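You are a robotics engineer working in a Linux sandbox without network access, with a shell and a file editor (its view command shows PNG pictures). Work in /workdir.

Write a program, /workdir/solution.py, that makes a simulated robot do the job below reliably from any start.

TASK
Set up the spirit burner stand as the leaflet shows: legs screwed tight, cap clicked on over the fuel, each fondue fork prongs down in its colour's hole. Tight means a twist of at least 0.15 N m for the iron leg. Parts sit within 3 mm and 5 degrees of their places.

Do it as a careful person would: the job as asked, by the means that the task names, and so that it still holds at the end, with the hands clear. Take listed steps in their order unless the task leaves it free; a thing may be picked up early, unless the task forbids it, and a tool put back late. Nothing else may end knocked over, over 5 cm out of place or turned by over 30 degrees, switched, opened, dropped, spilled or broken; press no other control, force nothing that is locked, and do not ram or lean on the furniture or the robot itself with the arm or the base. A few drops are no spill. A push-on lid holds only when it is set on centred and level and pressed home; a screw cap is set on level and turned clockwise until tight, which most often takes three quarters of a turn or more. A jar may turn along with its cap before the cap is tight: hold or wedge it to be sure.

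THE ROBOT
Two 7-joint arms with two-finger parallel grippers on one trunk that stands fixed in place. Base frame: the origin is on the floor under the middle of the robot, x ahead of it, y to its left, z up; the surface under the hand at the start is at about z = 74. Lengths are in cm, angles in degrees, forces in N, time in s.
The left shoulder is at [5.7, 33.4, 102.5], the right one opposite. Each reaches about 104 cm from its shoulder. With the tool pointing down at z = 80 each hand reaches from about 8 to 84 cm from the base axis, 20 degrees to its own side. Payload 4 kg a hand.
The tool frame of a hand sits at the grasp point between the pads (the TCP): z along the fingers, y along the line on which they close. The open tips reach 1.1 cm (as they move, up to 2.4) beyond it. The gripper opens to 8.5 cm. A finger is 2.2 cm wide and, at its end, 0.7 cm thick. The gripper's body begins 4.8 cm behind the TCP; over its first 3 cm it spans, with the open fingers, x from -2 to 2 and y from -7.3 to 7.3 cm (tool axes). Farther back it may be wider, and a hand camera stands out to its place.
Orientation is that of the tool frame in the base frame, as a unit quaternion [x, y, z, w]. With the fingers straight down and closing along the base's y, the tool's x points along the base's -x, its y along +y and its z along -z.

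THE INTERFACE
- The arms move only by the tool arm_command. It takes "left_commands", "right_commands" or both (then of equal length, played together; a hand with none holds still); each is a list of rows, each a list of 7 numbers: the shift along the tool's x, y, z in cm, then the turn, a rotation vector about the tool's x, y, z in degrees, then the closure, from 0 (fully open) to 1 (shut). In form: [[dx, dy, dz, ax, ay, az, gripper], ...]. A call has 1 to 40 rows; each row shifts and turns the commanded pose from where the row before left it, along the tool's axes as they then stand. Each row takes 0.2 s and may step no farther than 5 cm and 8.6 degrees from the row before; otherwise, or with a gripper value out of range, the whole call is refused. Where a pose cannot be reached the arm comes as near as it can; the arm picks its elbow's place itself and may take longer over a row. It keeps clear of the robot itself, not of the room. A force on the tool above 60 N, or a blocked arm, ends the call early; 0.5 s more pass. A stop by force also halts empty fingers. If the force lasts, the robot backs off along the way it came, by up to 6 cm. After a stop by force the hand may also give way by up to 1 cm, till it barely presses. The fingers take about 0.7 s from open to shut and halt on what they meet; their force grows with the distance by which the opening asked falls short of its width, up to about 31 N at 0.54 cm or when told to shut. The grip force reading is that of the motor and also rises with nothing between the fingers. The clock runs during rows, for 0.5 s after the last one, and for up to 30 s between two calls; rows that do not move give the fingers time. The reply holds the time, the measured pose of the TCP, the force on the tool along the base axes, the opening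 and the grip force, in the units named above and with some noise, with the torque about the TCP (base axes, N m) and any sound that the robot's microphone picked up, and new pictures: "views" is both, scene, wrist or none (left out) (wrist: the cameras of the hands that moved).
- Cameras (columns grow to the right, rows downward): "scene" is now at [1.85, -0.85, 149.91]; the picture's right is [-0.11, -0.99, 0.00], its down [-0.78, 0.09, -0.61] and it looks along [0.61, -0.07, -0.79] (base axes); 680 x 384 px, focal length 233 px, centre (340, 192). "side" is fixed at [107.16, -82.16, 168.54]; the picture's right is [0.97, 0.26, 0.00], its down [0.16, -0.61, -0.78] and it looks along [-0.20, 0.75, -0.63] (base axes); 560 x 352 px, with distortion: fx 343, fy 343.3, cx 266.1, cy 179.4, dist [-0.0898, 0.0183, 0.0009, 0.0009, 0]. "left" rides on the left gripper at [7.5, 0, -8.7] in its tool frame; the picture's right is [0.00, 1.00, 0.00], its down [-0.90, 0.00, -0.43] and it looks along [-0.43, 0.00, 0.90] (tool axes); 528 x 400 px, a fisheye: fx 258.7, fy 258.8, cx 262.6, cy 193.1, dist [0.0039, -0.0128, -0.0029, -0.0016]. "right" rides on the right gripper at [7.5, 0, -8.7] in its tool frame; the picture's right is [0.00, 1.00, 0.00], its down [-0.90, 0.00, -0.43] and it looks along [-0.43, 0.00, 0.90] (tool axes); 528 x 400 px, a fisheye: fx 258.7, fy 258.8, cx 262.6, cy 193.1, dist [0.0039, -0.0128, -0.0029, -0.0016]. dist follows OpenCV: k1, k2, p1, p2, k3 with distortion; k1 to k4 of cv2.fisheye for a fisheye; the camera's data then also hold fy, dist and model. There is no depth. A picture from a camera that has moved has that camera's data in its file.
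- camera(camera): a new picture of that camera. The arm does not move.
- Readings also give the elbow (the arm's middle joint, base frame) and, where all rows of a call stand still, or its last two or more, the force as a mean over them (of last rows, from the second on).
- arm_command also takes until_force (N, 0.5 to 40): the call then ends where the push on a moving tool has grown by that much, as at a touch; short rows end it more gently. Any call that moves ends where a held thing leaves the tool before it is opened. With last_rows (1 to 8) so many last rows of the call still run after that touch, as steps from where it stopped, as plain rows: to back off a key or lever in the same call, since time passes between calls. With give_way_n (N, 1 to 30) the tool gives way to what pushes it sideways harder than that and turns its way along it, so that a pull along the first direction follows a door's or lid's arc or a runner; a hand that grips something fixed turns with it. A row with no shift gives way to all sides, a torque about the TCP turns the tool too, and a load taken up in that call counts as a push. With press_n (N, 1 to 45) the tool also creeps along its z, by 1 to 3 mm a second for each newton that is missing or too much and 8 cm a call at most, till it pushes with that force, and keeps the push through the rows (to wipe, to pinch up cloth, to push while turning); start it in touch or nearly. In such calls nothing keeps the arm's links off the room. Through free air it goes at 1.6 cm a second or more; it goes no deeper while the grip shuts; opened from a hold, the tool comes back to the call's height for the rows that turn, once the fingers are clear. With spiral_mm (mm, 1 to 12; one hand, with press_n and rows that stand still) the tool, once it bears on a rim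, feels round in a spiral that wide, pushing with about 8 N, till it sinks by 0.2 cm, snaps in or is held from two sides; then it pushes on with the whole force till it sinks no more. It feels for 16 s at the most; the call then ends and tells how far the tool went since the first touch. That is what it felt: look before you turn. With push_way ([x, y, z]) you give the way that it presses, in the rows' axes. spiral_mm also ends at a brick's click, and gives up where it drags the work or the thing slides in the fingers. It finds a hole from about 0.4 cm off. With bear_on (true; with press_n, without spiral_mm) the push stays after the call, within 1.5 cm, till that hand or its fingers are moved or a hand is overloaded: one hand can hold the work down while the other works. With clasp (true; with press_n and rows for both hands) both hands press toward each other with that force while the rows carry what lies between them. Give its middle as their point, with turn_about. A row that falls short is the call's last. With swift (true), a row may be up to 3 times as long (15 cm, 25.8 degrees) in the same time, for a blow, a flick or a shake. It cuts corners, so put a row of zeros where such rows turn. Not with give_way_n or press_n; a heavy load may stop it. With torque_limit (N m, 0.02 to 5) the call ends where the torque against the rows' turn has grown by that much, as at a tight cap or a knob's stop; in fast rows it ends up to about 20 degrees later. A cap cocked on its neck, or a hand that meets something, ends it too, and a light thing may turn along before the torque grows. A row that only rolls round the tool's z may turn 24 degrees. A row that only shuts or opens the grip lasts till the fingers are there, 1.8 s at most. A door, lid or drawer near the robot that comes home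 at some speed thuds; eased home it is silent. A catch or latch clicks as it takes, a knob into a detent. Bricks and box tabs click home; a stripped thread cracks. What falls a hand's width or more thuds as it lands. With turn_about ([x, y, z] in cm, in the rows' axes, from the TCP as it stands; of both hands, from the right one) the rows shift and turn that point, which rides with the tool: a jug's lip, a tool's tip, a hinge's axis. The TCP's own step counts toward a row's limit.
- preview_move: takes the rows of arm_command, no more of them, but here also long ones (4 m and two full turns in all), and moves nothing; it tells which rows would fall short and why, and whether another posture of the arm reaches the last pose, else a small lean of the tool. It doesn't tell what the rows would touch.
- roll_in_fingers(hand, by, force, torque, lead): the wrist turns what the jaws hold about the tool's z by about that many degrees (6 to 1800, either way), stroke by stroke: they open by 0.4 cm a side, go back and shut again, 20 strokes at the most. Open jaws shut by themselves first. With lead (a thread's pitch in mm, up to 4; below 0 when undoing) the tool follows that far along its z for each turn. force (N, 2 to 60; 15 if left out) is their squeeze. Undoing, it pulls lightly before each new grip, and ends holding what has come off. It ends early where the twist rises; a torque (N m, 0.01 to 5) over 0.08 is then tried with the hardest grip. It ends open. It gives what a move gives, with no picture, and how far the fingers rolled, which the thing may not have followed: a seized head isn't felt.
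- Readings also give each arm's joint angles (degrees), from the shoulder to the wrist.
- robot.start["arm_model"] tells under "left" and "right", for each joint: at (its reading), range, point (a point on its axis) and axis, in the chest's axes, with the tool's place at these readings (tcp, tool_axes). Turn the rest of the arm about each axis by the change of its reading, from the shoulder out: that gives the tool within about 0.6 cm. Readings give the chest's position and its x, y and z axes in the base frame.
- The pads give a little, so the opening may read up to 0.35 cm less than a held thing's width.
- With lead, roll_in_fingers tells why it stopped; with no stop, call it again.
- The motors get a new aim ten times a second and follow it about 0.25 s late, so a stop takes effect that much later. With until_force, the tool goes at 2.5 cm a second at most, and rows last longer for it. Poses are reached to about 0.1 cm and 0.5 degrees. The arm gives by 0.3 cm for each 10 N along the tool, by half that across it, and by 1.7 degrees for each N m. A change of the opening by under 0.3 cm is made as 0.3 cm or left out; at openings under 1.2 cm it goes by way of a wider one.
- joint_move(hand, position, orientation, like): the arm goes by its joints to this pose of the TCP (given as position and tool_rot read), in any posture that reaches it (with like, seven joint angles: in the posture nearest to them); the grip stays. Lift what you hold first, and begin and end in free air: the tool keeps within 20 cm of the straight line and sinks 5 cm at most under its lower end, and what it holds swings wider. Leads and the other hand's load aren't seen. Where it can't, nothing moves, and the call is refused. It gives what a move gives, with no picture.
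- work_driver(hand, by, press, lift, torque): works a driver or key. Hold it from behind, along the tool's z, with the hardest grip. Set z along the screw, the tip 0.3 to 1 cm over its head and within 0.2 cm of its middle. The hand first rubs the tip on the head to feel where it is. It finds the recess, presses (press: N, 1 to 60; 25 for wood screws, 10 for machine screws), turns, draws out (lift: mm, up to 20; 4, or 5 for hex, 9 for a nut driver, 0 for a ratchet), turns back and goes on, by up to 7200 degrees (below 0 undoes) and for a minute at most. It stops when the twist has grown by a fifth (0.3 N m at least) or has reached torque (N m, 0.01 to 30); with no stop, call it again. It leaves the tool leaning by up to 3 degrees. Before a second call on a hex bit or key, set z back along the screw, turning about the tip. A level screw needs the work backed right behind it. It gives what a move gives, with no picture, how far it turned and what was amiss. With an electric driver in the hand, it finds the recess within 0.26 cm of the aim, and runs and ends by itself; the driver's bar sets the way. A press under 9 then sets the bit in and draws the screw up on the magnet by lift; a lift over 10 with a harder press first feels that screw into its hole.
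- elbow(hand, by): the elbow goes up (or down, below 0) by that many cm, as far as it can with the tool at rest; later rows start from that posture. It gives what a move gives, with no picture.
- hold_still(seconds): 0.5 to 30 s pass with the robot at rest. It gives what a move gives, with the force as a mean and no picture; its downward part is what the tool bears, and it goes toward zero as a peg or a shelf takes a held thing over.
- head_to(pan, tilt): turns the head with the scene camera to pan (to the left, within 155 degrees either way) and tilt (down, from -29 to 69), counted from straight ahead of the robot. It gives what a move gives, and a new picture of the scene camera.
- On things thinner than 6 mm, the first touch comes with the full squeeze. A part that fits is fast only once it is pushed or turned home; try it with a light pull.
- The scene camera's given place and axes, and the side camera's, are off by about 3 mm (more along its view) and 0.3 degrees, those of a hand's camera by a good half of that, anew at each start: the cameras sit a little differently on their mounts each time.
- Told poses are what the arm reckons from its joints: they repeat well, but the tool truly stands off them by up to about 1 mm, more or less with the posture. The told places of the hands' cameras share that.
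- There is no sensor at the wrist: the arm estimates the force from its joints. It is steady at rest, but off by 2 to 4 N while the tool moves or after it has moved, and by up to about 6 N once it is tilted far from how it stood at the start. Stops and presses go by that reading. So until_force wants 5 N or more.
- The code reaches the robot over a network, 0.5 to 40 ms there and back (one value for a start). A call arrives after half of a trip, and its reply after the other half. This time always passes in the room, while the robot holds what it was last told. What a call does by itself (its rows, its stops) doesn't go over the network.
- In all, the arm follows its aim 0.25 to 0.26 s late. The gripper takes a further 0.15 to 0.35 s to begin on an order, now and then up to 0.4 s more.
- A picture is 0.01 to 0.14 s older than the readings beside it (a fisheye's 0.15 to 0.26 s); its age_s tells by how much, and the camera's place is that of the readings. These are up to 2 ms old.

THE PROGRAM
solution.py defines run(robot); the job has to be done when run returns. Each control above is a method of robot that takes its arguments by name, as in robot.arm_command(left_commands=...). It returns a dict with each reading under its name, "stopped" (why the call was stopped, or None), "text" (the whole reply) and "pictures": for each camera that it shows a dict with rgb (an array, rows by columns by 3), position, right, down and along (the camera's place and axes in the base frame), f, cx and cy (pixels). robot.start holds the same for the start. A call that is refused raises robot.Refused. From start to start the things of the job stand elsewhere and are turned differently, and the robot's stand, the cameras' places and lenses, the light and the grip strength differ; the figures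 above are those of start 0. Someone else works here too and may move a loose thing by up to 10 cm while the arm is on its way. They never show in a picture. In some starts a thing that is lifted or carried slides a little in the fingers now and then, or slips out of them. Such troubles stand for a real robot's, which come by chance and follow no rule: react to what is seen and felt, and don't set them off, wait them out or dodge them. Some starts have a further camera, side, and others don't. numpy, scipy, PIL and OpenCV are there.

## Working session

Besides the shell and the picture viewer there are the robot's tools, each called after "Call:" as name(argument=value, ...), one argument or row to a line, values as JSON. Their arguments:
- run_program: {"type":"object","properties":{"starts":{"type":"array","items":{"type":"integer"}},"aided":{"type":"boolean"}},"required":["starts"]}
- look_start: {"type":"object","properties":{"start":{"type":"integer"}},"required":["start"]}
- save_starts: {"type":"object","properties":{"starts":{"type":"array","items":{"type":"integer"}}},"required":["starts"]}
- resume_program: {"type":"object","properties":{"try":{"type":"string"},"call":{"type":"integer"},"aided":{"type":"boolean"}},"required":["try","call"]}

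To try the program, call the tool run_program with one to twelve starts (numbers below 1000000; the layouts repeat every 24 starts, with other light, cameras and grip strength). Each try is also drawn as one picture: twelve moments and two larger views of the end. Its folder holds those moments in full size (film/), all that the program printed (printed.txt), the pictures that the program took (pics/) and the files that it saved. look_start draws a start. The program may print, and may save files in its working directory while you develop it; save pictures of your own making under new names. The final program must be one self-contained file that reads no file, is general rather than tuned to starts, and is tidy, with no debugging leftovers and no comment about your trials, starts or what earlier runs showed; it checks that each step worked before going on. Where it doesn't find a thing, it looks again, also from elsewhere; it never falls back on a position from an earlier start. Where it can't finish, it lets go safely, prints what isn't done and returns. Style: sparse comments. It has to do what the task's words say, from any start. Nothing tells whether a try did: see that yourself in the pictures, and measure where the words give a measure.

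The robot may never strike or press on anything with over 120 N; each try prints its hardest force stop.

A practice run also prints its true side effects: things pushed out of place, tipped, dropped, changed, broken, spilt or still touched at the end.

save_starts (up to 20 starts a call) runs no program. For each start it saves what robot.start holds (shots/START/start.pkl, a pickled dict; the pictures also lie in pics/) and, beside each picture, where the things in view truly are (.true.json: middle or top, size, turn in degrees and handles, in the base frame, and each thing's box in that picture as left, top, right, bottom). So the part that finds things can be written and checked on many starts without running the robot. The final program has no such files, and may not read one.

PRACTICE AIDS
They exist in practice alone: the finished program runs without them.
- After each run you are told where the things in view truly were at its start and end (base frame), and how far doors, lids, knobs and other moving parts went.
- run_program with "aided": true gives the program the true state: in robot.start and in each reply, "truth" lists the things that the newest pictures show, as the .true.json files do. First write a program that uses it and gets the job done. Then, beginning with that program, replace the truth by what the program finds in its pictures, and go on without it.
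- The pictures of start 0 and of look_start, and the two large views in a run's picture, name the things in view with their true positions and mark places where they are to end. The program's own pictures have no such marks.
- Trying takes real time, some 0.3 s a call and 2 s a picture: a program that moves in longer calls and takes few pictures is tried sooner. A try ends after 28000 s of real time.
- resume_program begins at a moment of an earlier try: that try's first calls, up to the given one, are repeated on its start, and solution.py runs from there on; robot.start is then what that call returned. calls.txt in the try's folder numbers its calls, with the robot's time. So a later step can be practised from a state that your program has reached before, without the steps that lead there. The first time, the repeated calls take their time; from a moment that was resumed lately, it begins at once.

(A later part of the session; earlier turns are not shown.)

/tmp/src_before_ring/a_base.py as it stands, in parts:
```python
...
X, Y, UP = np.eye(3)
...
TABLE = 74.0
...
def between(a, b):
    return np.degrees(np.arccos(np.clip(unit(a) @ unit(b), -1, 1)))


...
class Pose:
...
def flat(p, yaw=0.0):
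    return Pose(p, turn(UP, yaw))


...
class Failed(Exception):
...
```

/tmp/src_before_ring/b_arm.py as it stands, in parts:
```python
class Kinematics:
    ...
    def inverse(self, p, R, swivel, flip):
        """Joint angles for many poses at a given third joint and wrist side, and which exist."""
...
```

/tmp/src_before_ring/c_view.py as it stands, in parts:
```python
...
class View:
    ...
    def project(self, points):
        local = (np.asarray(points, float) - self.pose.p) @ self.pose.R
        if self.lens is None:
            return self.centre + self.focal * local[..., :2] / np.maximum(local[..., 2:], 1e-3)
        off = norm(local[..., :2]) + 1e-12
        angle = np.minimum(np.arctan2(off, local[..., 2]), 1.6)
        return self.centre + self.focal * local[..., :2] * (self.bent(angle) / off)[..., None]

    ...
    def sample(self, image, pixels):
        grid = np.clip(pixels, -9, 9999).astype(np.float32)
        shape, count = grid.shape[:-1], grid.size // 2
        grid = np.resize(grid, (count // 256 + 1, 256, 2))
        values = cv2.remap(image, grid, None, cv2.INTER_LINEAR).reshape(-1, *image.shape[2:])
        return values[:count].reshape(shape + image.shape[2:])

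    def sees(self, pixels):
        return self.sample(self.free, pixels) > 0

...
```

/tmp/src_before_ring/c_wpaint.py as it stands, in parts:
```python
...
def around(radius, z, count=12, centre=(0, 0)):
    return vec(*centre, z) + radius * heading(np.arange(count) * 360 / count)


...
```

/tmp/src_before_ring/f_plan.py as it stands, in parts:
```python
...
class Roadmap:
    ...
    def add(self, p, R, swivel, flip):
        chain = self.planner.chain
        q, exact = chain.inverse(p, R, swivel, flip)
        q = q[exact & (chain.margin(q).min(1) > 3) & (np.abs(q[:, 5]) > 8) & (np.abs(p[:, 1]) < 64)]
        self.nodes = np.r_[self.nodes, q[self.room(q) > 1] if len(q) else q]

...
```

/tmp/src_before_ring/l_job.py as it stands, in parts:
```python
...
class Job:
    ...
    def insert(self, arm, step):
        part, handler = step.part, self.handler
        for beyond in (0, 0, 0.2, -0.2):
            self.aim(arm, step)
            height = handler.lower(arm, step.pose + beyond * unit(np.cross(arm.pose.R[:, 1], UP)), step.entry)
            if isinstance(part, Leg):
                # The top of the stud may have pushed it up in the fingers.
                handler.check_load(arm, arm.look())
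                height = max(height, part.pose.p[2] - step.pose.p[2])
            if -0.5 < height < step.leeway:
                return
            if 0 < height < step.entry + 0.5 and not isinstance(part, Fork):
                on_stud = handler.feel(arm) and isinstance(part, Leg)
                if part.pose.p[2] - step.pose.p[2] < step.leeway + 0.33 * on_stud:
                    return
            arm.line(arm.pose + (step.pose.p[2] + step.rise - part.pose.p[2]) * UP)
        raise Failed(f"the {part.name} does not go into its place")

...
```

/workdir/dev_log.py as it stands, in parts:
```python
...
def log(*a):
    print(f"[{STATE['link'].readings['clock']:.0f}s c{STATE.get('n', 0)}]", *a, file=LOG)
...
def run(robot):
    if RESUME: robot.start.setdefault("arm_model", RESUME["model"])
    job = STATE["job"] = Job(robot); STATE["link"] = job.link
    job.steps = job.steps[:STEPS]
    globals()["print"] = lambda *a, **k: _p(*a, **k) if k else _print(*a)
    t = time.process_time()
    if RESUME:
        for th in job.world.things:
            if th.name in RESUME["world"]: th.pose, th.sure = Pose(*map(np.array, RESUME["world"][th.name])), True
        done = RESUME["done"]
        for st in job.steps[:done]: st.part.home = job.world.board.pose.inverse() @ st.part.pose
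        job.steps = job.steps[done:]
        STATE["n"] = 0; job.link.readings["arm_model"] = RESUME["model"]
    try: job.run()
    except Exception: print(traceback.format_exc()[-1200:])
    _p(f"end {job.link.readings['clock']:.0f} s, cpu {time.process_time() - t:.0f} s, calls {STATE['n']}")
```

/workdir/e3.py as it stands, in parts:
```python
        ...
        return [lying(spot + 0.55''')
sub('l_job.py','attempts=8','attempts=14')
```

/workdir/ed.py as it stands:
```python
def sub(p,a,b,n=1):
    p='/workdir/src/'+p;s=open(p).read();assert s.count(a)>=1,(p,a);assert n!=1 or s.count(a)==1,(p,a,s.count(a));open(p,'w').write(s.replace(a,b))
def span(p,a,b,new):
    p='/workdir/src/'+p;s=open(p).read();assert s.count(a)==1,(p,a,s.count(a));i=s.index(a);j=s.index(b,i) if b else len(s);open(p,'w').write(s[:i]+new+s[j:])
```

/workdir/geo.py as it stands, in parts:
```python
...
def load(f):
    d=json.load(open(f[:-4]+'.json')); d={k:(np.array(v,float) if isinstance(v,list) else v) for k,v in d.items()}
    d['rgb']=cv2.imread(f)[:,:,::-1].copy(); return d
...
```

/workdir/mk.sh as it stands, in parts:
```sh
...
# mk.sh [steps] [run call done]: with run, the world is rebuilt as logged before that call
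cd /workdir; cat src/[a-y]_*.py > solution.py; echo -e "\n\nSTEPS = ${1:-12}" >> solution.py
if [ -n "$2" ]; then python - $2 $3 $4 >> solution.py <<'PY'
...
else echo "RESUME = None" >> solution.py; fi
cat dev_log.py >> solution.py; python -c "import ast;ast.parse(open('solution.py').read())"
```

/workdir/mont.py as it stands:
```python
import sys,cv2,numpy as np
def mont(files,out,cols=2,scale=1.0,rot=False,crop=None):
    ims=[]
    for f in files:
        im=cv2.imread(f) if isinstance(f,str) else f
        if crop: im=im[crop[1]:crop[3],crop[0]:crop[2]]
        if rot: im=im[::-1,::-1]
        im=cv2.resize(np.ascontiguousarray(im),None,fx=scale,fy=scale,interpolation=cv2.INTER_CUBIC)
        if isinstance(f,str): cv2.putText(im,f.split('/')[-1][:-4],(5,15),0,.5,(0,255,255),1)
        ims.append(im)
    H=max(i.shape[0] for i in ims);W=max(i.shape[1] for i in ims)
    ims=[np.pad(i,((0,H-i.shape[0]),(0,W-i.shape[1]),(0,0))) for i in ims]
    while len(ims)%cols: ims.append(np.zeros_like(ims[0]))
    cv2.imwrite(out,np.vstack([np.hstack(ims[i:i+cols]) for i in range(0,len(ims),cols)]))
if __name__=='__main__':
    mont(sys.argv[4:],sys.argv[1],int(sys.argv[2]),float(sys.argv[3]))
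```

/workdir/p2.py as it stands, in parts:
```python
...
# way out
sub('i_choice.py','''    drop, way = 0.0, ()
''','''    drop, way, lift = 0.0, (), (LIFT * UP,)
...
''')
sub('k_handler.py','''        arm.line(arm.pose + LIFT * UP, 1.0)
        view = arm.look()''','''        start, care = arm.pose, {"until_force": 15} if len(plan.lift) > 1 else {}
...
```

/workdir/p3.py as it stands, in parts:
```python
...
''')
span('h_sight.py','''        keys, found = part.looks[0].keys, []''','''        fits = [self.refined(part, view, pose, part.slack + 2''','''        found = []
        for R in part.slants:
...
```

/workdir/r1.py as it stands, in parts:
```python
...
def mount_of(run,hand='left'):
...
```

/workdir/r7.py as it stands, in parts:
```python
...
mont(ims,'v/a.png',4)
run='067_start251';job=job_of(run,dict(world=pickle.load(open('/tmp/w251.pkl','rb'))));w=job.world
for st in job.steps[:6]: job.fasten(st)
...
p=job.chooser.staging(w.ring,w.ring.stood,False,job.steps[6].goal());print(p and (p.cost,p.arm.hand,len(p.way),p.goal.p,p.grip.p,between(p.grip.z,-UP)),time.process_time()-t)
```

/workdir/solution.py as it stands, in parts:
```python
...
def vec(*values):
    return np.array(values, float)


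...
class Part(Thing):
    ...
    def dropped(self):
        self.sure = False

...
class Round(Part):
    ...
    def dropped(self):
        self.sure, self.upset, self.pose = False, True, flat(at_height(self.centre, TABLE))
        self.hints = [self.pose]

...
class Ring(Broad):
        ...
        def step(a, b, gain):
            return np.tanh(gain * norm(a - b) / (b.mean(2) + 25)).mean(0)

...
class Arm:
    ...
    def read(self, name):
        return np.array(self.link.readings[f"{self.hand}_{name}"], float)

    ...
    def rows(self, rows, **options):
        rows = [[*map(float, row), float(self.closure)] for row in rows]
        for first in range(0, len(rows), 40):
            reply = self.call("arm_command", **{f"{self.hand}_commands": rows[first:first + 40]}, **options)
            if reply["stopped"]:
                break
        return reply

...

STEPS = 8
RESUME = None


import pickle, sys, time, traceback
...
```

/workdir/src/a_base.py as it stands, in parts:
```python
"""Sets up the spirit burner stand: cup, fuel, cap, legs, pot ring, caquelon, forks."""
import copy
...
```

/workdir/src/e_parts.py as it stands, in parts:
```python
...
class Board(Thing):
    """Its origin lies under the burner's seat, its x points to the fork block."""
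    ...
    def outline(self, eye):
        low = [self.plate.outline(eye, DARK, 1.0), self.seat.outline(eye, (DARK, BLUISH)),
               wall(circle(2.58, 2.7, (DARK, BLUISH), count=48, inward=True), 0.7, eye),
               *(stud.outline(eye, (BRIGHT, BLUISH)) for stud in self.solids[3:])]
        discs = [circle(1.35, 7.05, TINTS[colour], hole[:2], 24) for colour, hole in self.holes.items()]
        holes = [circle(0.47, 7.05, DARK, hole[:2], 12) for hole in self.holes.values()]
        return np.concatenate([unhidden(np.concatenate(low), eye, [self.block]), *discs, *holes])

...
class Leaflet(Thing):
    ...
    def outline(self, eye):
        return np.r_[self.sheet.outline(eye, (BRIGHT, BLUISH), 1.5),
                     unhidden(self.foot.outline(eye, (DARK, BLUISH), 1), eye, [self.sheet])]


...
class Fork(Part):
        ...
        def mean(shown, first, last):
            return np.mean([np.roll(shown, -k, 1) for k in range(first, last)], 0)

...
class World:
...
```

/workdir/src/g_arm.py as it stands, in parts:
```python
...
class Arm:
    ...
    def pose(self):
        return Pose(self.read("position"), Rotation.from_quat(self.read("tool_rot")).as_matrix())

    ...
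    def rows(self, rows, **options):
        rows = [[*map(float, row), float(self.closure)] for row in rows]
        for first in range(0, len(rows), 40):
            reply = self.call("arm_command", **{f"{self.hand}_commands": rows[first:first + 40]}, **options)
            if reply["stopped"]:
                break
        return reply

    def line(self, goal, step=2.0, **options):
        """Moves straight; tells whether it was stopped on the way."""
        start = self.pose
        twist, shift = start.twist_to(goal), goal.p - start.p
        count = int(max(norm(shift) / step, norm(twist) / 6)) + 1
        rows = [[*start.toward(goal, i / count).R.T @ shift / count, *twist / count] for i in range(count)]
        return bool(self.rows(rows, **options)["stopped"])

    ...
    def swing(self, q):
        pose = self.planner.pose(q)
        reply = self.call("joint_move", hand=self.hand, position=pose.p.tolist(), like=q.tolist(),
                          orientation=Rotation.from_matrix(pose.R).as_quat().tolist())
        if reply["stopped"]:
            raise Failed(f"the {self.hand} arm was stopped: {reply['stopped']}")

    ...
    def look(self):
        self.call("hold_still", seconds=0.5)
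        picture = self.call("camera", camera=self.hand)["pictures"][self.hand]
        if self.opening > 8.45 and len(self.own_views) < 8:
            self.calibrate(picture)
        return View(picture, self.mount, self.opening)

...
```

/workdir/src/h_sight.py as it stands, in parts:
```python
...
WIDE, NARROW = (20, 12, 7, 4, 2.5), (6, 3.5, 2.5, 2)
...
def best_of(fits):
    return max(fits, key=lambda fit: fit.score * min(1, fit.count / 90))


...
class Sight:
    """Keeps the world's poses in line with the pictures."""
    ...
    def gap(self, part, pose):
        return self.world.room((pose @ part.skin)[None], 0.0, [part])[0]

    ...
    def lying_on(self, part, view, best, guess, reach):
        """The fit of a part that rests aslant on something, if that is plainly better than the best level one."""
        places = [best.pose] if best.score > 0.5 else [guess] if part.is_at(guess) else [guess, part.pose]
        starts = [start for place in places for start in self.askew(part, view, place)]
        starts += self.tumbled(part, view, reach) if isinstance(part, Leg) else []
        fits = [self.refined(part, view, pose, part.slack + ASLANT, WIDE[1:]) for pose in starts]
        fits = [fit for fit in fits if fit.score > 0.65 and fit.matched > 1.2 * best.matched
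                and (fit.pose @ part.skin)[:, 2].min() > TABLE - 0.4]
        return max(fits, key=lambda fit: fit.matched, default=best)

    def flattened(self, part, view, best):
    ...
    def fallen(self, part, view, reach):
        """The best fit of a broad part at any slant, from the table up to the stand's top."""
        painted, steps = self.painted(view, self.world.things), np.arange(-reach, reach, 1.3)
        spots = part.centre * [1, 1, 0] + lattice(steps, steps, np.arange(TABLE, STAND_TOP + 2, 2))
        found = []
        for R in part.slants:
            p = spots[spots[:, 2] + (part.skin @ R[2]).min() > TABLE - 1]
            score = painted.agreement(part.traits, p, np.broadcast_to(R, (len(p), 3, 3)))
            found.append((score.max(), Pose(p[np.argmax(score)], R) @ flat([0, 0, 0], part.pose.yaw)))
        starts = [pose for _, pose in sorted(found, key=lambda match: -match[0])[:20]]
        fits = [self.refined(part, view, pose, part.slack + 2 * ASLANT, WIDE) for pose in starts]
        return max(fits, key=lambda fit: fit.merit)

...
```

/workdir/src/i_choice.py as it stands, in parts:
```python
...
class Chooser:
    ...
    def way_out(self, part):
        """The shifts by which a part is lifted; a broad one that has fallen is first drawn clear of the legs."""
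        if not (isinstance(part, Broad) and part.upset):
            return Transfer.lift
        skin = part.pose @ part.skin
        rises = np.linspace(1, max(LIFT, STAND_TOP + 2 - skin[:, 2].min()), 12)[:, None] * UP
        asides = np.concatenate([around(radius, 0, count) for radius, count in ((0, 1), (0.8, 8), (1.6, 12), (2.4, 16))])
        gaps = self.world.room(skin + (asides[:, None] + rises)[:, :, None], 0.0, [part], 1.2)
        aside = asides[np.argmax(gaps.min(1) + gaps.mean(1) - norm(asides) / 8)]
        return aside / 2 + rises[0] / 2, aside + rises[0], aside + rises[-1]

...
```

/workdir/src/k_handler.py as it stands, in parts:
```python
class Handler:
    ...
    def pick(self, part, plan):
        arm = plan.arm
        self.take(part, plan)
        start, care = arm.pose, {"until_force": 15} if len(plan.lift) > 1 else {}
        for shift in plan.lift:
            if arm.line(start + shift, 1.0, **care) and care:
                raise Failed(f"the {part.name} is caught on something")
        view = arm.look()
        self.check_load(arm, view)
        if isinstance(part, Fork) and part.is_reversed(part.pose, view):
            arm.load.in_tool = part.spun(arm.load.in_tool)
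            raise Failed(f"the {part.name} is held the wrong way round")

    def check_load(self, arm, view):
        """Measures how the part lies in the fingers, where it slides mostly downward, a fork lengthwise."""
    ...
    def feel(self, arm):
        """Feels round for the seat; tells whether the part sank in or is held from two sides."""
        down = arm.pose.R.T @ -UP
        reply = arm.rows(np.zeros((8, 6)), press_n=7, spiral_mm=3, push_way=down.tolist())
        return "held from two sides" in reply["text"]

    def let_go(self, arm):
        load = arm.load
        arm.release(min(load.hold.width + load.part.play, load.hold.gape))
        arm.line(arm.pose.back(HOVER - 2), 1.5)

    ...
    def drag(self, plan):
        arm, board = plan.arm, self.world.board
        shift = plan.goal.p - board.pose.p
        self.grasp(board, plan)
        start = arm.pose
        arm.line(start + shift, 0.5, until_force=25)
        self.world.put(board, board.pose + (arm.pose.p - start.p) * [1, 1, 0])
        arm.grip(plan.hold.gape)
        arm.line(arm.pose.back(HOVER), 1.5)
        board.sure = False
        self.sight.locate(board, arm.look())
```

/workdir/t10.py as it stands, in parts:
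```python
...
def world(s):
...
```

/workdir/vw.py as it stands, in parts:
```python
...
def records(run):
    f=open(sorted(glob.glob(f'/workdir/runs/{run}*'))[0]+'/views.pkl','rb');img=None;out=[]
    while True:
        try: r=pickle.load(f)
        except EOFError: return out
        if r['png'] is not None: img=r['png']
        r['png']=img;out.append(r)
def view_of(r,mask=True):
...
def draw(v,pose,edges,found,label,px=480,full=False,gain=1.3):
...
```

```bash
cd /workdir; for s in 1152 1155 1157 1160 1163 1166 1169 1172; do echo == $s; grep "LANDED" runs/068_start$s/log.txt | sed "s/.*LANDED//; s/[][()']//g; s/pot ring,/R/; s/small caquelon,/P/" | awk '{printf "%s z%s t%s | ",$1,$4,$5}'; echo; done; awk '/DROP/{p=1} p' runs/068_start1160/log.txt | grep -v "leaflet\|fit " | cut -c1-170 | sed -n 12,48p
```

```text
== 1152
R z78.1, t27 | R z76.7, t0 | R z77.9, t25 | R z76.5, t13 | R z79.8, t45 | P z89.0, t13 | P z89.2, t6 | P z88.9, t0 | 
== 1155
R z77.7, t24 | R z75.9, t9 | R z76.3, t12 | R z78.3, t28 | R z77.9, t25 | P z88.9, t9 | P z89.4, t0 | P z88.8, t13 | 
== 1157
R z79.9, t46 | R z76.7, t1 | R z77.8, t25 | R z77.6, t22 | R z76.7, t0 | P z89.4, t5 | P z88.4, t19 | P z89.4, t0 | 
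== 1160
R z81.2, t6 | R z74.7, t180 | R z85.7, t180 | R z83.7, t161 | R z75.8, t168 | P z88.9, t0 | P z88.9, t0 | P z88.9, t0 | 
== 1163
R z76.3, t12 | R z82.9, t59 | R z76.2, t10 | R z76.4, t9 | R z76.2, t11 | P z89.0, t9 | P z89.4, t0 | P z78.1, t22 | 
== 1166
R z78.0, t25 | R z86.2, t0 | R z77.7, t24 | R z86.0, t6 | R z75.9, t8 | P z89.4, t5 | P z89.3, t14 | P z89.0, t11 | 
== 1169
R z80.3, t28 | R z78.4, t20 | R z76.2, t11 | R z80.5, t53 | R z76.1, t10 | P z88.9, t0 | P z89.4, t0 | P z89.0, t6 | 
== 1172
R z79.8, t45 | R z78.3, t20 | R z76.1, t10 | R z76.3, t11 | R z77.8, t24 | P z89.1, t15 | P z89.1, t13 | P z89.4, t0 | 
[1095s c561] !! 1095 s: dropped on purpose
[1104s c567]   LANDED [('pot ring', [60.2, 21.7, 74.7], 180)]
[1104s c567] survey unsure: [('pot ring', [42.0, 16.0])] missing: []
[1109s c571]   locate pot ring True 0.67/135 at [28.51 10.97 85.15] by [-13.31  -5.23  -0.25] 58.7deg
[1109s c571] !! 1109 s: no way is found to bring the pot ring to its place
[1120s c576] survey unsure: [('pot ring', [29.0, 11.0])] missing: []
[1126s c580]   locate pot ring False 0.30/158 at [26.21 12.78 91.04] by [-2.3   1.8   5.88] 22.6deg
[1131s c583]   locate pot ring False 0.23/114 at [36.98  2.44 80.19] by [ 8.46 -8.53 -4.96] 123.6deg
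[1138s c587]   locate pot ring True 0.94/154 at [60.15 21.72 74.35] by [0.53 0.01 0.35] 57.1deg
[1138s c587] grasp pot ring left cost 2.4 tilt 0 to [45.34  4.84 84.5 ]
[1151s c592]   locate pot ring True 0.91/145 at [60.12 21.7  74.35] by [-0.03 -0.02  0.  ] 0.4deg
[1154s c595]   locate pot ring True 0.84/134 at [60.09 21.69 74.35] by [-0.03 -0.01  0.  ] 0.2deg
[1157s c598]   locate pot ring True 0.50/121 at [60.09 21.72 74.35] by [-0.    0.02  0.  ] 0.7deg
[1162s c603]   grasped 4.28
[1175s c611] DROP pot ring [ 0.39 -0.11 18.63]
[1177s c613] !! 1177 s: dropped on purpose
[1188s c619]   LANDED [('pot ring', [45.9, 4.8, 85.7], 180)]
[1188s c619] survey unsure: [('pot ring', [46.0, 5.0])] missing: []
[1196s c624]   locate pot ring True 0.98/154 at [45.85  4.75 85.25] by [ 0.14  0.02 -0.15] 0.9deg
[1196s c624] grasp pot ring left cost 2.0 tilt 1 to [45.34  4.84 84.5 ]
[1202s c628]   locate pot ring True 0.93/142 at [45.91  4.84 85.3 ] by [0.06 0.1  0.05] 1.0deg
[1206s c631]   locate pot ring True 0.85/135 at [45.9   4.84 85.34] by [-0.01 -0.    0.04] 0.3deg
[1209s c634]   locate pot ring True 0.86/121 at [45.94  4.85 85.38] by [0.04 0.01 0.04] 0.4deg
[1214s c639]   grasped 4.28
[1220s c646] DROP pot ring [ 8.74  1.37 13.08]
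[1222s c648] !! 1222 s: dropped on purpose
[1233s c655]   LANDED [('pot ring', [54.5, 6.3, 83.7], 161)]
[1233s c655] survey unsure: [('board', [50.0, 5.0]), ('pot ring', [54.0, 6.0])] missing: []
[1241s c660]   locate board True 0.99/100 at [50.31  4.51 76.  ] by [-0.03 -0.12 -0.  ] 0.2deg
[1245s c663]   locate pot ring True 0.90/154 at [54.38  6.22 83.22] by [ 0.25  0.33 -2.18] 18.8deg
[1245s c663] grasp pot ring left cost 2.5 tilt 19 to [45.32  4.74 84.5 ]
[1254s c667]   locate pot ring True 0.94/143 at [54.4   6.3  83.27] by [0.02 0.09 0.05] 0.4deg
[1257s c670]   locate pot ring True 0.96/134 at [54.4   6.3  83.31] by [ 0.   -0.    0.04] 0.4deg
[1260s c673]   locate pot ring True 0.93/120 at [54.43  6.32 83.37] by [0.02 0.02 0.06] 0.2deg
[1265s c678]   grasped 4.28
[1275s c686] DROP pot ring [-12.54  -2.27  15.45]
[1277s c688] !! 1277 s: dropped on purpose
```

```bash
cd /workdir && cat > p5.py <<'EOF'
from ed import *
span('k_handler.py','''        start, care = arm.pose''','''        if isinstance(part, Fork) and part.is_reversed''','''        start = arm.pose
        caught = any(arm.line(start + shift, 1.0, until_force=15) for shift in plan.lift)
        view = arm.look()
        self.check_load(arm, view)
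        if caught:
            raise Failed(f"the {part.name} is caught on something")
''')
sub('h_sight.py','''for pose in starts]
        return max(fits, key=lambda fit: fit.merit)
''','''for pose in starts]
        for fit in fits:
            fit.score *= (fit.pose @ part.skin)[:, 2].min() < TABLE + 1 or self.gap(part, fit.pose) < 2
        return max(fits, key=lambda fit: fit.merit)
''')
sub('h_sight.py','''at any slant, from the table up to the stand's top."""''','''at any slant, up to the stand's top; it must rest on something."""''')
sub('i_choice.py','''        asides = np.concatenate([around(radius, 0, count) for radius, count in ((0, 1), (0.8, 8), (1.6, 12), (2.4, 16))])
''','''        asides = np.concatenate([around(0.8 * step, 0, 1 + 6 * step) for step in range(4)])
''')
EOF
python p5.py; cat > r10.py <<'EOF'
from vw import *
def lip(pose,view):
    grid=np.array([around(r,1.16,90) for r in np.arange(4.6,6.21,0.1)])
    px=view.project(pose@grid);light=np.log(view.sample(view.rgb,px).mean(2)+10);seen=view.sees(px).all(0)
    bend=np.abs(light[:-4]+light[4:]-2*light[2:-2]).max(0)
    return np.median(bend[seen]) if seen.sum()>20 else np.nan
up,down,ims=[],[],[]
for d in sorted(glob.glob('runs/068*')):
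    seen=set()
    for r in records(d[5:]):
        if r['name']=='pot ring' and r['kind']=='locate' and r['score']>.7 and r['n'] not in seen:
            seen.add(r['n']);t=[t for t in r['truth'] if t['name']=='pot ring']
            if not t: continue
            v=view_of(r);x=lip(Pose(*r['pose']),v);(down if t[0]['tilt']>90 else up).append(x)
            if t[0]['tilt']>90 and len(ims)<2 and r['n'] in (587,624): ims.append(draw(v,Pose(*r['pose']),r['edges'],None,f'{x:.3f}',400))
            if t[0]['tilt']<90 and x<.075 and len(ims)<4 and len(ims)>1: ims.append(draw(v,Pose(*r['pose']),r['edges'],None,f'up {x:.3f}',400))
for r in pickle.load(open('/tmp/rings.pkl','rb')):
    if r['kind']=='locate': up.append(lip(Pose(*r['pose']),view_of(r)))
print(len(up),np.nanpercentile(up,[0,1,5,25,50]),np.sort(down));mont(ims,'v/a.png',4)
EOF
python r10.py
```

```text
670 [0.147 0.187 0.398 0.616 0.744] [0.091 0.098 0.11  0.111 0.111 0.113 0.113 0.114 0.114 0.118 0.118 0.119 0.123 0.135 0.14  0.164]
```

View /workdir/v/a.png

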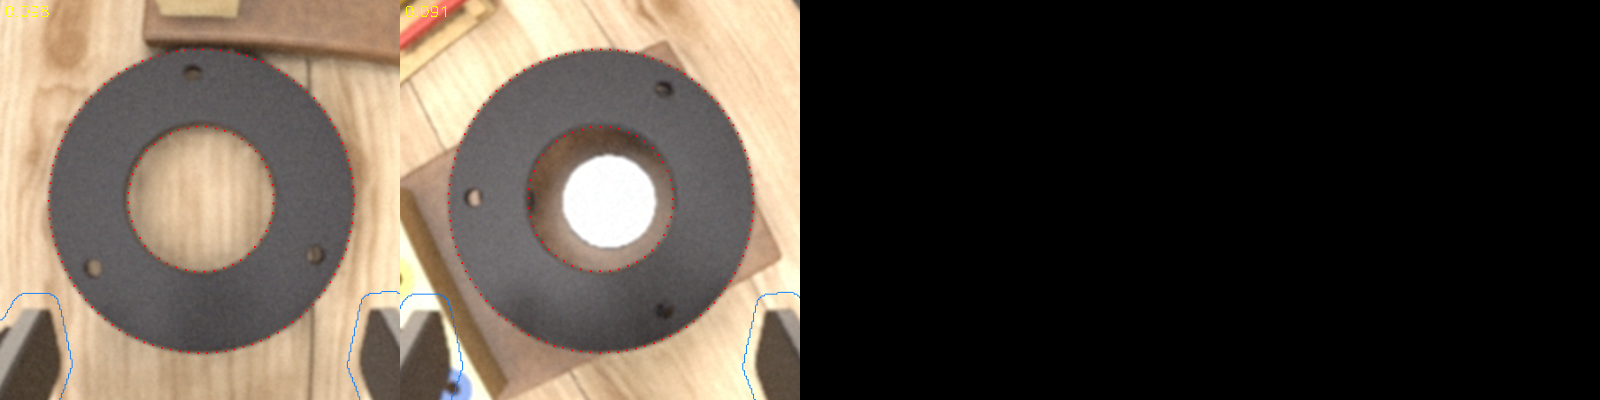

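```bash
cd /workdir && awk '$2>560 && $2<640' runs/067_start254/calls.txt | tr '\n' ';' | sed 's/ s / /g; s/arm_command/ac/g; s/joint_move/jm/g; s/hold_still/hs/g' | cut -c1-1200; echo; awk '$3!="" && ($4=="camera"||$4=="head_to"){n++; if($2>570&&$2<625) print n,$0}' runs/067_start254/calls.txt | tr '\n' ';'; ls runs/067_start254/pics | grep png | grep -v "^000" | sort -n | awk '{print NR,$0}' | sed -n 60,85p | tr '\n' ';'
```

```text
325 560.6 hs;326 560.6 camera;327 561.3 ac;328 562.1 ac;329 562.8 ac;330 563.5 ac;331 564.8 ac;332 566.3 ac;333 567.3 hs;334 567.3 camera;335 569.2 jm;336 571.5 jm;337 572.5 hs;338 572.5 camera;339 574.7 ac;340 575.7 hs;341 575.7 camera;342 576.6 ac;343 577.3 ac;344 578.0 ac;345 578.7 ac;346 579.4 ac;347 581.1 ac;348 582.1 hs;349 582.1 camera;350 599.1 ac;351 600.2 ac;352 601.2 hs;353 601.2 camera;354 605.1 ac;355 606.1 hs;356 606.1 camera;357 610.7 jm;358 612.8 jm;359 613.8 hs;360 613.8 camera;361 615.7 ac;362 616.7 ac;363 618.0 ac;364 619.6 ac;365 621.1 jm;366 623.1 jm;367 626.2 jm;368 627.2 head_to;369 627.2 camera;370 629.3 ac;371 631.8 jm;372 634.1 jm;373 635.1 hs;374 635.1 camera;375 637.2 jm;376 638.9 jm;

77 338 572.5 s camera;78 341 575.7 s camera;79 349 582.1 s camera;80 353 601.2 s camera;81 356 606.1 s camera;82 360 613.8 s camera;60 284_left.png;61 288_left.png;62 291_left.png;63 300_left.png;64 308_left.png;65 311_scene.png;66 312_scene.png;67 318_right.png;68 321_right.png;69 324_right.png;70 332_right.png;71 338_right.png;72 348_right.png;73 357_left.png;74 360_left.png;75 363_left.png;76 371_left.png;77 375_left.png;78 379_left.png;79 387_left.png;80 391_left.png;81 395_left.png;82 399_left.png;83 407_scene.png;84 408_scene.png;85 413_right.png;
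```

```bash
cd /workdir && P=runs/067_start254/pics; python mont.py v/a.png 3 1.0 $P/{371,375,379,387,391,395}_left.png
```

```text
(no output)
```

View /workdir/v/a.png

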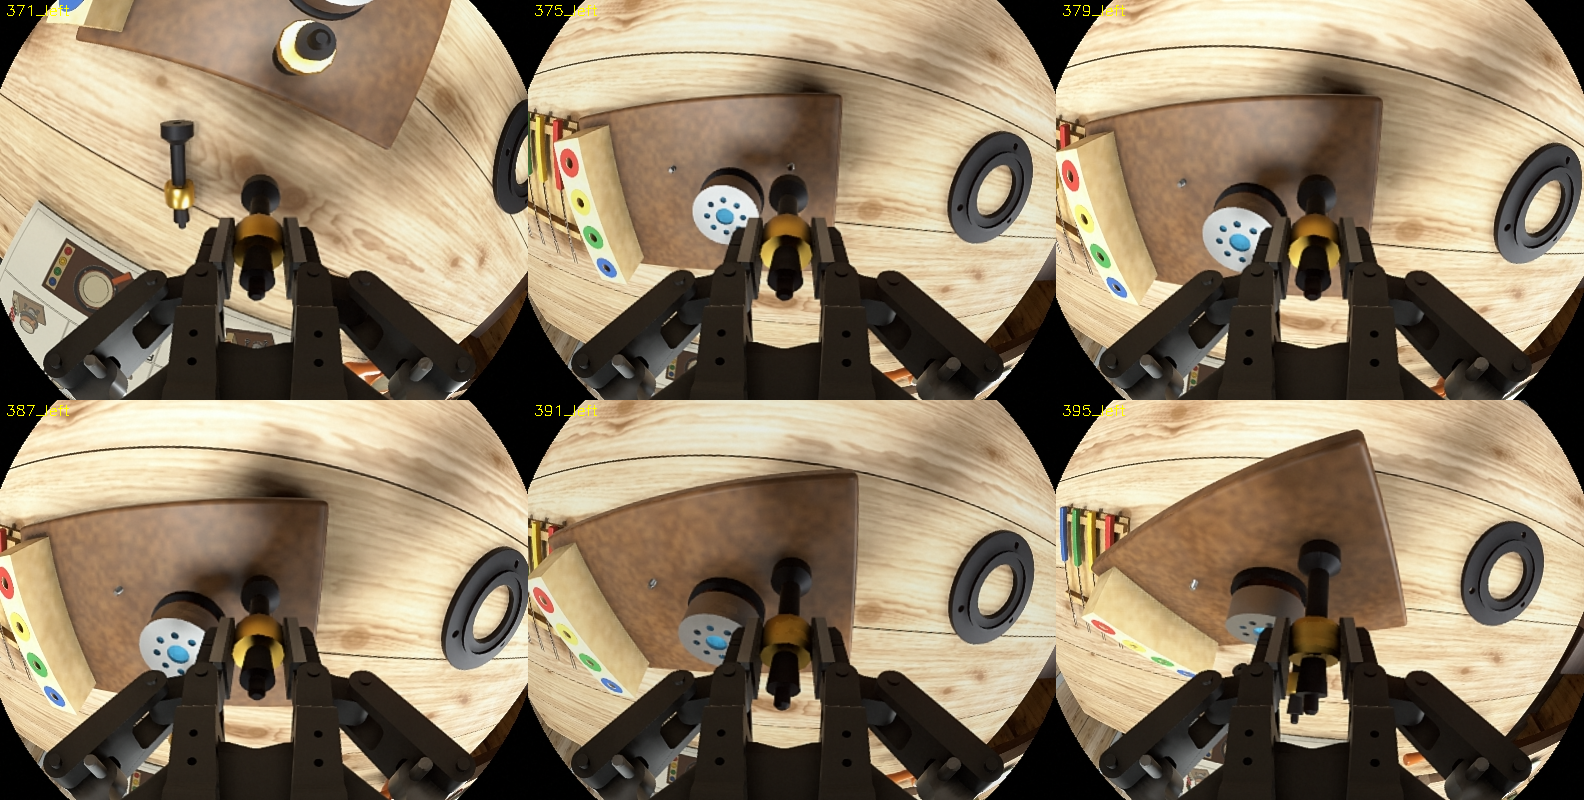

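```bash
cd /workdir && cat > r11.py <<'EOF'
from t104 import *
import r1
run='067_start254';m,f,k=r1.mount_of(run);w=World();s=Sight(w)
leg=w.legs[1];ims=[];w.board.pose=flat([52.4,1.9,74],-82)@Pose([-3.75,0,0])
for n in (363,371,375,379,387,391):
    v=r1.view(run,n,m,2.48 if n>363 else 4.8);t=v.tool
    start=flat(t.p-(1.4+5.95)*UP)
    f=best_of([s.fit(leg,[v],start+dz*UP,[.2,.2,.6,2,2,0],WIDE) for dz in (0,-.8,.8)])
    line=f'{n} tool {t.p} tilt {between(t.z,-UP):.1f} leg {f.score:.2f}/{f.count} foot {f.pose.p} in tool {t.inverse()@f.pose.p} lean {between(f.pose.z,UP):.1f}'
    if n>371 and n<391:
        b=s.fit(w.board,[v],w.board.pose,[.3,.3,0,0,0,1],(10,*NARROW));line+=f' board {b.score:.2f} foot in board {b.pose.inverse()@f.pose.p}'
        ims.append(draw(v,f.pose,leg.outline(f.pose.inverse()@v.pose.p)[:,:3],None,str(n),500,gain=1.8))
    print(line)
print(Board.studs);mont(ims,'v/a.png',3)
EOF
python r11.py; grep -h "LOWERED leg" runs/06[0-8]*/log.txt | awk '{print $6}' | sort -n | awk '{h[sprintf("%.1f",$1)]++} END{for(k in h) print k,h[k]}' | sort -n | tr '\n' ';'; echo; grep -h -B2 -A3 "spiral" runs/0[56]*/log.txt | grep -A4 "LOWERED leg" | cut -c1-260 | head -40
```

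```text
363 tool [67.075  9.017 81.296] tilt 0.3 leg 0.90/124 foot [66.96   8.981 74.224] in tool [ 0.123 -0.013  7.072] lean 0.3
371 tool [67.084  9.071 85.256] tilt 0.4 leg 0.96/96 foot [66.945  9.012 78.189] in tool [0.183 0.063 7.066] lean 0.4
375 tool [47.955 10.251 88.795] tilt 0.1 leg 0.99/93 foot [47.759 10.284 81.757] in tool [0.185 0.055 7.038] lean 0.7 board 0.78 foot in board [-5.425 -3.301  7.757]
379 tool [48.004 10.433 84.806] tilt 1.0 leg 0.91/94 foot [47.833 10.346 77.813] in tool [0.215 0.057 6.992] lean 0.5 board 0.81 foot in board [-5.452 -3.216  3.813]
387 tool [47.918 10.489 83.654] tilt 0.8 leg 0.89/95 foot [47.728 10.407 76.661] in tool [0.175 0.038 6.994] lean 0.4 board 0.79 foot in board [-5.544 -3.349  2.661]
391 tool [47.83  10.478 88.265] tilt 0.4 leg 0.93/108 foot [46.254 10.571 81.468] in tool [1.52  0.258 6.806] lean 12.5
[[ 0.     6.4    2.   ]
 [-5.543 -3.2    2.   ]
 [ 5.543 -3.2    2.   ]]
-0.1 11;-0.0 40;0.0 31;0.1 49;0.2 29;0.3 16;0.4 34;0.5 65;0.6 25;0.7 4;0.8 7;0.9 14;1.0 3;1.1 1;
[552s c339]   LOWERED leg 2 0.91 off [-0.05  0.02] F [-1.6  0.4 -1.5]
[559s c340]   stopped arm_command stopped in row 8 (right hand): it sank and bears again, or is held from two sides; the commanded pose is now the measured one
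[559s c340]   spiral ['the right tool went since the first touch: [0.08, 0.06, -0.4]', 'stopped in row 8 (right hand): it sank and bears again, or is held from two sides; the commanded pose is now the measured one']
[623s c341]   roll [66.61, -11.76, 83.38] ['fingers rolled: 870.0', 'strokes: 6']
[687s c342]   stopped roll_in_fingers the twist at the wrist rose to the torque asked for
--
[840s c457]   LOWERED leg 3 0.89 off [-0.07 -0.09] F [-1.8  0.8 -0.3]
[846s c458]   stopped arm_command stopped in row 8 (right hand): it sank and bears again, or is held from two sides; the commanded pose is now the measured one
[846s c458]   spiral ['the right tool went since the first touch: [0.02, 0.2, -0.41]', 'stopped in row 8 (right hand): it sank and bears again, or is held from two sides; the commanded pose is now the measured one']
[913s c459]   roll [66.48, -0.68, 83.48] ['fingers rolled: 1000.0', 'strokes: 6']
[965s c460]   stopped roll_in_fingers the twist at the wrist rose to the torque asked for
--
[551s c408]   LOWERED leg 1 0.85 off [0.08 0.02] F [-0.4 -0.4  1.7]
[560s c409]   stopped arm_command stopped in row 8 (right hand): it sank and bears again, or is held from two sides; the commanded pose is now the measured one
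[560s c409]   spiral ['the right tool went since the first touch: [-0.22, -0.33, -0.47]', 'stopped in row 8 (right hand): it sank and bears again, or is held from two sides; the commanded pose is now the measured one']
[627s c410]   roll [66.47, -1.51, 83.35] ['fingers rolled: 1000.0', 'strokes: 6']
[679s c411]   stopped roll_in_fingers the twist at the wrist rose to the torque asked for
--
[453s c336]   LOWERED leg 1 0.95 off [0.06 0.  ] F [ 0.1  0.  -0.7]
[460s c337]   stopped arm_command stopped in row 8 (right hand): it sank and bears again, or is held from two sides; the commanded pose is now the measured one
[460s c337]   spiral ['the right tool went since the first touch: [-0.06, 0.15, -0.43]', 'stopped in row 8 (right hand): it sank and bears again, or is held from two sides; the commanded pose is now the measured one']
[527s c338]   roll [66.53, -2.6, 83.61] ['fingers rolled: 1000.0', 'strokes: 6']
[580s c339]   stopped roll_in_fingers the twist at the wrist rose to the torque asked for
--
[582s c349]   LOWERED leg 2 0.80 off [-0.01 -0.08] F [-0.1  0.   0.1]
[589s c350]   stopped arm_command stopped in row 8 (right hand): it sank and bears again, or is held from two sides; the commanded pose is now the measured one
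[589s c350]   spiral ['the right tool went since the first touch: [-0.14, 0.13, -0.41]', 'stopped in row 8 (right hand): it sank and bears again, or is held from two sides; the commanded pose is now the measured one']
[652s c351]   roll [67.15, 0.47, 83.56] ['fingers rolled: 790.0', 'strokes: 5']
[720s c352]   stopped roll_in_fingers the twist at the wrist rose to the torque asked for
--
[867s c469]   LOWERED leg 3 0.84 off [-0.01  0.02] F [ 0.8 -0.3 -1.2]
[884s c470]   spiral ['the right tool went since the first touch: [-0.35, -0.32, -0.08]']
[949s c471]   roll [55.71, -0.81, 83.37] ['fingers rolled: 850.0', 'strokes: 6']
[1015s c472]   stopped roll_in_fingers the twist at the wrist rose to the torque asked for
[1015s c472]   roll [55.68, -0.8, 83.22] ['fingers rolled: 553.0', 'strokes: 6', 'stopped: the twist at the wrist rose to the torque asked for']
--
[398s c297]   LOWERED leg 1 0.89 off [0.04 0.02] F [1.6 1.8 2.9]
[412s c298]   stopped arm_command stopped in row 8 (right hand): it sank and bears again, or is held from two sides; the commanded pose is now the measured one
[412s c298]   spiral ['the right tool went since the first touch: [-0.19, -0.15, -0.48]', 'stopped in row 8 (right hand): it sank and bears again, or is held from two sides; the commanded pose is now the measured one']
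[478s c299]   roll [60.41, -5.33, 83.36] ['fingers rolled: 1020.0', 'strokes: 6']
```

View /workdir/v/a.png

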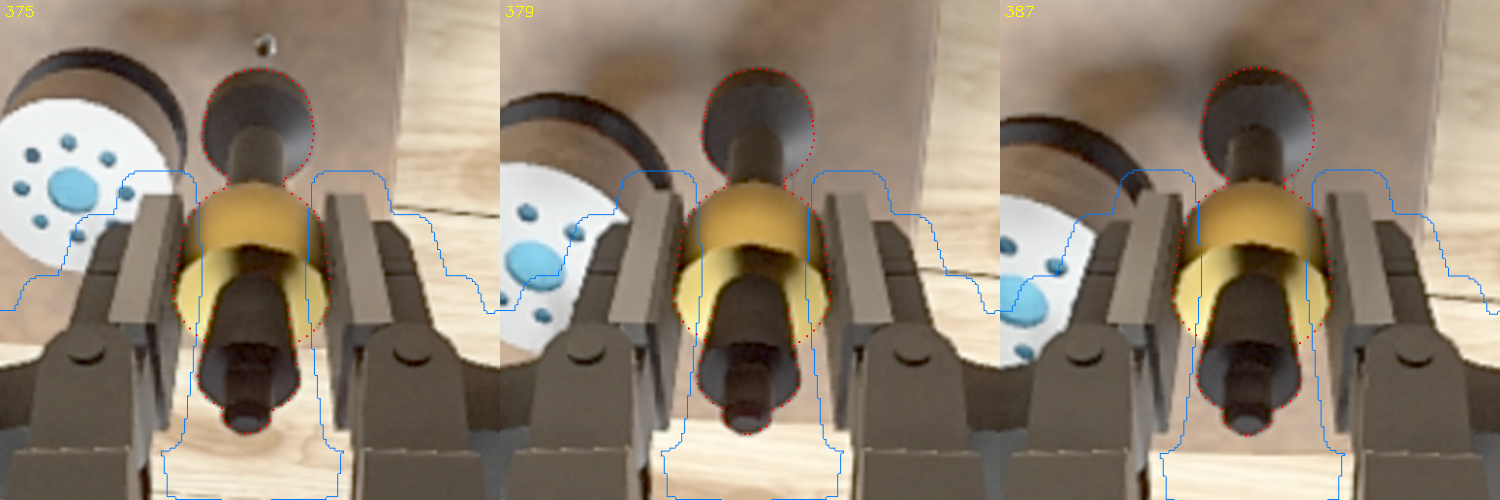

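```bash
cd /workdir && cat > p6.py <<'EOF'
from ed import *
sub('l_job.py','''                on_stud = handler.feel(arm) and isinstance(part, Leg)
                if part.pose.p[2] - step.pose.p[2] < step.leeway + 0.33 * on_stud:
                    return
''','''                handler.feel(arm)
                # A leg is not drawn back: if it has caught the thread, it would lift the board.
                if isinstance(part, Leg) or part.pose.p[2] - step.pose.p[2] < step.leeway:
                    return
''')
span('k_handler.py','''        """Feels round for the seat; tells''','''    def let_go''','''        """Feels round for the seat."""
        down = arm.pose.R.T @ -UP
        arm.rows(np.zeros((8, 6)), press_n=7, spiral_mm=3, push_way=down.tolist())

''')
EOF
python p6.py; python r7.py | grep -v "^\[\|^ \[" ; cat src/*.py > solution.py; awk 'length>120' solution.py; python -m pyflakes solution.py 2>/dev/null; md5sum solution.py; rm -rf /tmp/src_069; cp -r src /tmp/src_069; rm -rf runs/05[2-4]*; df -h /workdir | tail -1
```

```text
board 0.661498708010336 [55.523  8.108 74.   ] 161.38740807555587
617 True 0.97 157 [51.681 11.489 79.035] tilt 19.0 31 2.3s
620 True 0.99 158 [51.627 11.592 79.004] tilt 19.4 30 2.3s
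None
left 0 0 120
right 0 0 120
board 0.5459317585301837 [50.109 10.313 74.   ] -62.431507454621645
655 True 0.97 154 [49.565 10.448 86.18 ] tilt 0.6 -50 2.0s
658 True 0.96 154 [49.514 10.497 86.14 ] tilt 0.8 -49 2.0s
(np.float64(2.2014665358008036), 'left', 1)
left 120 120 120
right 88 88 120
(np.float64(9.864506972834066), 'right', 2, array([ 58., -15.,  74.]), array([ 5.168, -2.699,  2.553]), np.float64(35.999999999999986)) 3.3328369280000025
810be98b41dec0b60f5c10420d97d0fd  solution.py
/dev/vda        252G   15G   67G  19% /
```

```bash
cd /workdir && cat > mkres.py <<'EOF'
from vw import *
W=pickle.load(open('/tmp/w251.pkl','rb'));W.pop('leaflet')
W['pot ring']=(vec(47,17,95),np.eye(3))
m=json.loads(json.dumps(start(0)['arm_model'],default=lambda a:np.asarray(a).tolist()))
src=''.join(open(f).read() for f in sorted(glob.glob('src/[a-y]_*.py')))
log=open('dev_log.py').read().replace('        job.steps = job.steps[done:]\n','        job.steps = job.steps[done:]; job.world.ring.dropped()\n')
open('solution.py','w').write(src+'\n\nSTEPS = 8\nRESUME = '+repr(dict(world={k:(v[0].tolist(),v[1].tolist()) for k,v in W.items()},done=6,model=m))+'\n'+log)
EOF
python mkres.py
```

```text
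(no output)
```

Call:
resume_program(
  try="067_start251",
  call=559,
)

```text
start 251: the program ran to its end; ended at 1405 s after 161 calls; force stops 0; side effects: none; picture: runs/069_start251/film.png
truly, at the start (base frame, cm): fondue board middle [52.0, 9.5, 77.5], turned 162.0 degrees; burner cup middle [84.1, -13.0, 75.2], turned -133.0 degrees; fuel tin middle [49.1, -28.7, 75.4], turned -110.0 degrees; pot ring middle [47.5, 41.4, 74.7], turned -53.0 degrees; small caquelon middle [80.3, 59.3, 77.4], turned 114.0 degrees; red dipping fork middle [66.2, -7.6, 76.1], turned -90.0 degrees; yellow dipping fork middle [66.1, -11.8, 76.1], turned -90.0 degrees; green dipping fork middle [66.1, -16.0, 76.1], turned -90.0 degrees; blue dipping fork middle [66.1, -20.2, 76.1], turned -90.0 degrees; iron leg middle [66.3, 40.7, 75.3], turned 81.0 degrees; iron leg middle [76.4, 24.2, 75.3], turned -157.0 degrees; iron leg middle [82.8, 40.9, 75.3], turned 155.0 degrees; burner cap middle [68.0, -33.1, 75.1], turned -137.0 degrees
truly, at the end (base frame, cm): fondue board middle [52.0, 9.5, 77.5], turned 161.0 degrees; burner cup middle [55.6, 8.2, 77.2], turned -35.0 degrees; fuel tin middle [55.6, 8.2, 77.8], turned -86.0 degrees; pot ring middle [55.6, 8.3, 85.3], turned 161.0 degrees; small caquelon middle [58.6, 10.0, 88.9], turned 30.0 degrees; red dipping fork middle [66.2, -7.6, 76.1], turned -90.0 degrees; yellow dipping fork middle [66.1, -11.8, 76.1], turned -90.0 degrees; green dipping fork middle [66.1, -16.0, 76.1], turned -90.0 degrees; blue dipping fork middle [66.1, -20.2, 76.1], turned -90.0 degrees; iron leg middle [53.5, 2.2, 80.7], turned 69.0 degrees; iron leg middle [51.3, 13.1, 80.7], turned 91.0 degrees; iron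 leg middle [61.8, 9.5, 80.7], turned 93.0 degrees; burner cap middle [55.6, 8.2, 78.5], turned -96.0 degrees
end 1405 s, cpu 20 s, calls 161
```

```bash
cd /workdir && cat src/*.py > solution.py && md5sum solution.py && cat chk.py
```

```text
810be98b41dec0b60f5c10420d97d0fd  solution.py
import numpy as np,sys
def chk(rows):
    for r in rows.strip().split('\n'):
        v=list(map(float,r.split()));n,bx,by,yaw,rx,ry,ryaw,px,py,pyaw=v[:10];F=np.array(v[10:]).reshape(4,2)
        c,s=np.cos(np.radians(yaw)),np.sin(np.radians(yaw));R=np.array([[c,-s],[s,c]]);o=np.array([bx,by])-R@[3.75,0]
        pot=np.array([px,py])-3.45*np.array([np.cos(np.radians(pyaw)),np.sin(np.radians(pyaw))])
        off=[np.linalg.norm(f-o-R@[14.5,4*i-6]) for i,f in enumerate(F)]
        print(int(n),'ring %.2f %+.0f pot %.2f %+.0f'%(np.linalg.norm([rx,ry]-o),(ryaw-yaw+60)%120-60,np.linalg.norm(pot-o),(pyaw-yaw-230+180)%360-180),'forks off axis',np.round(off,1))
chk(sys.stdin.read())
```

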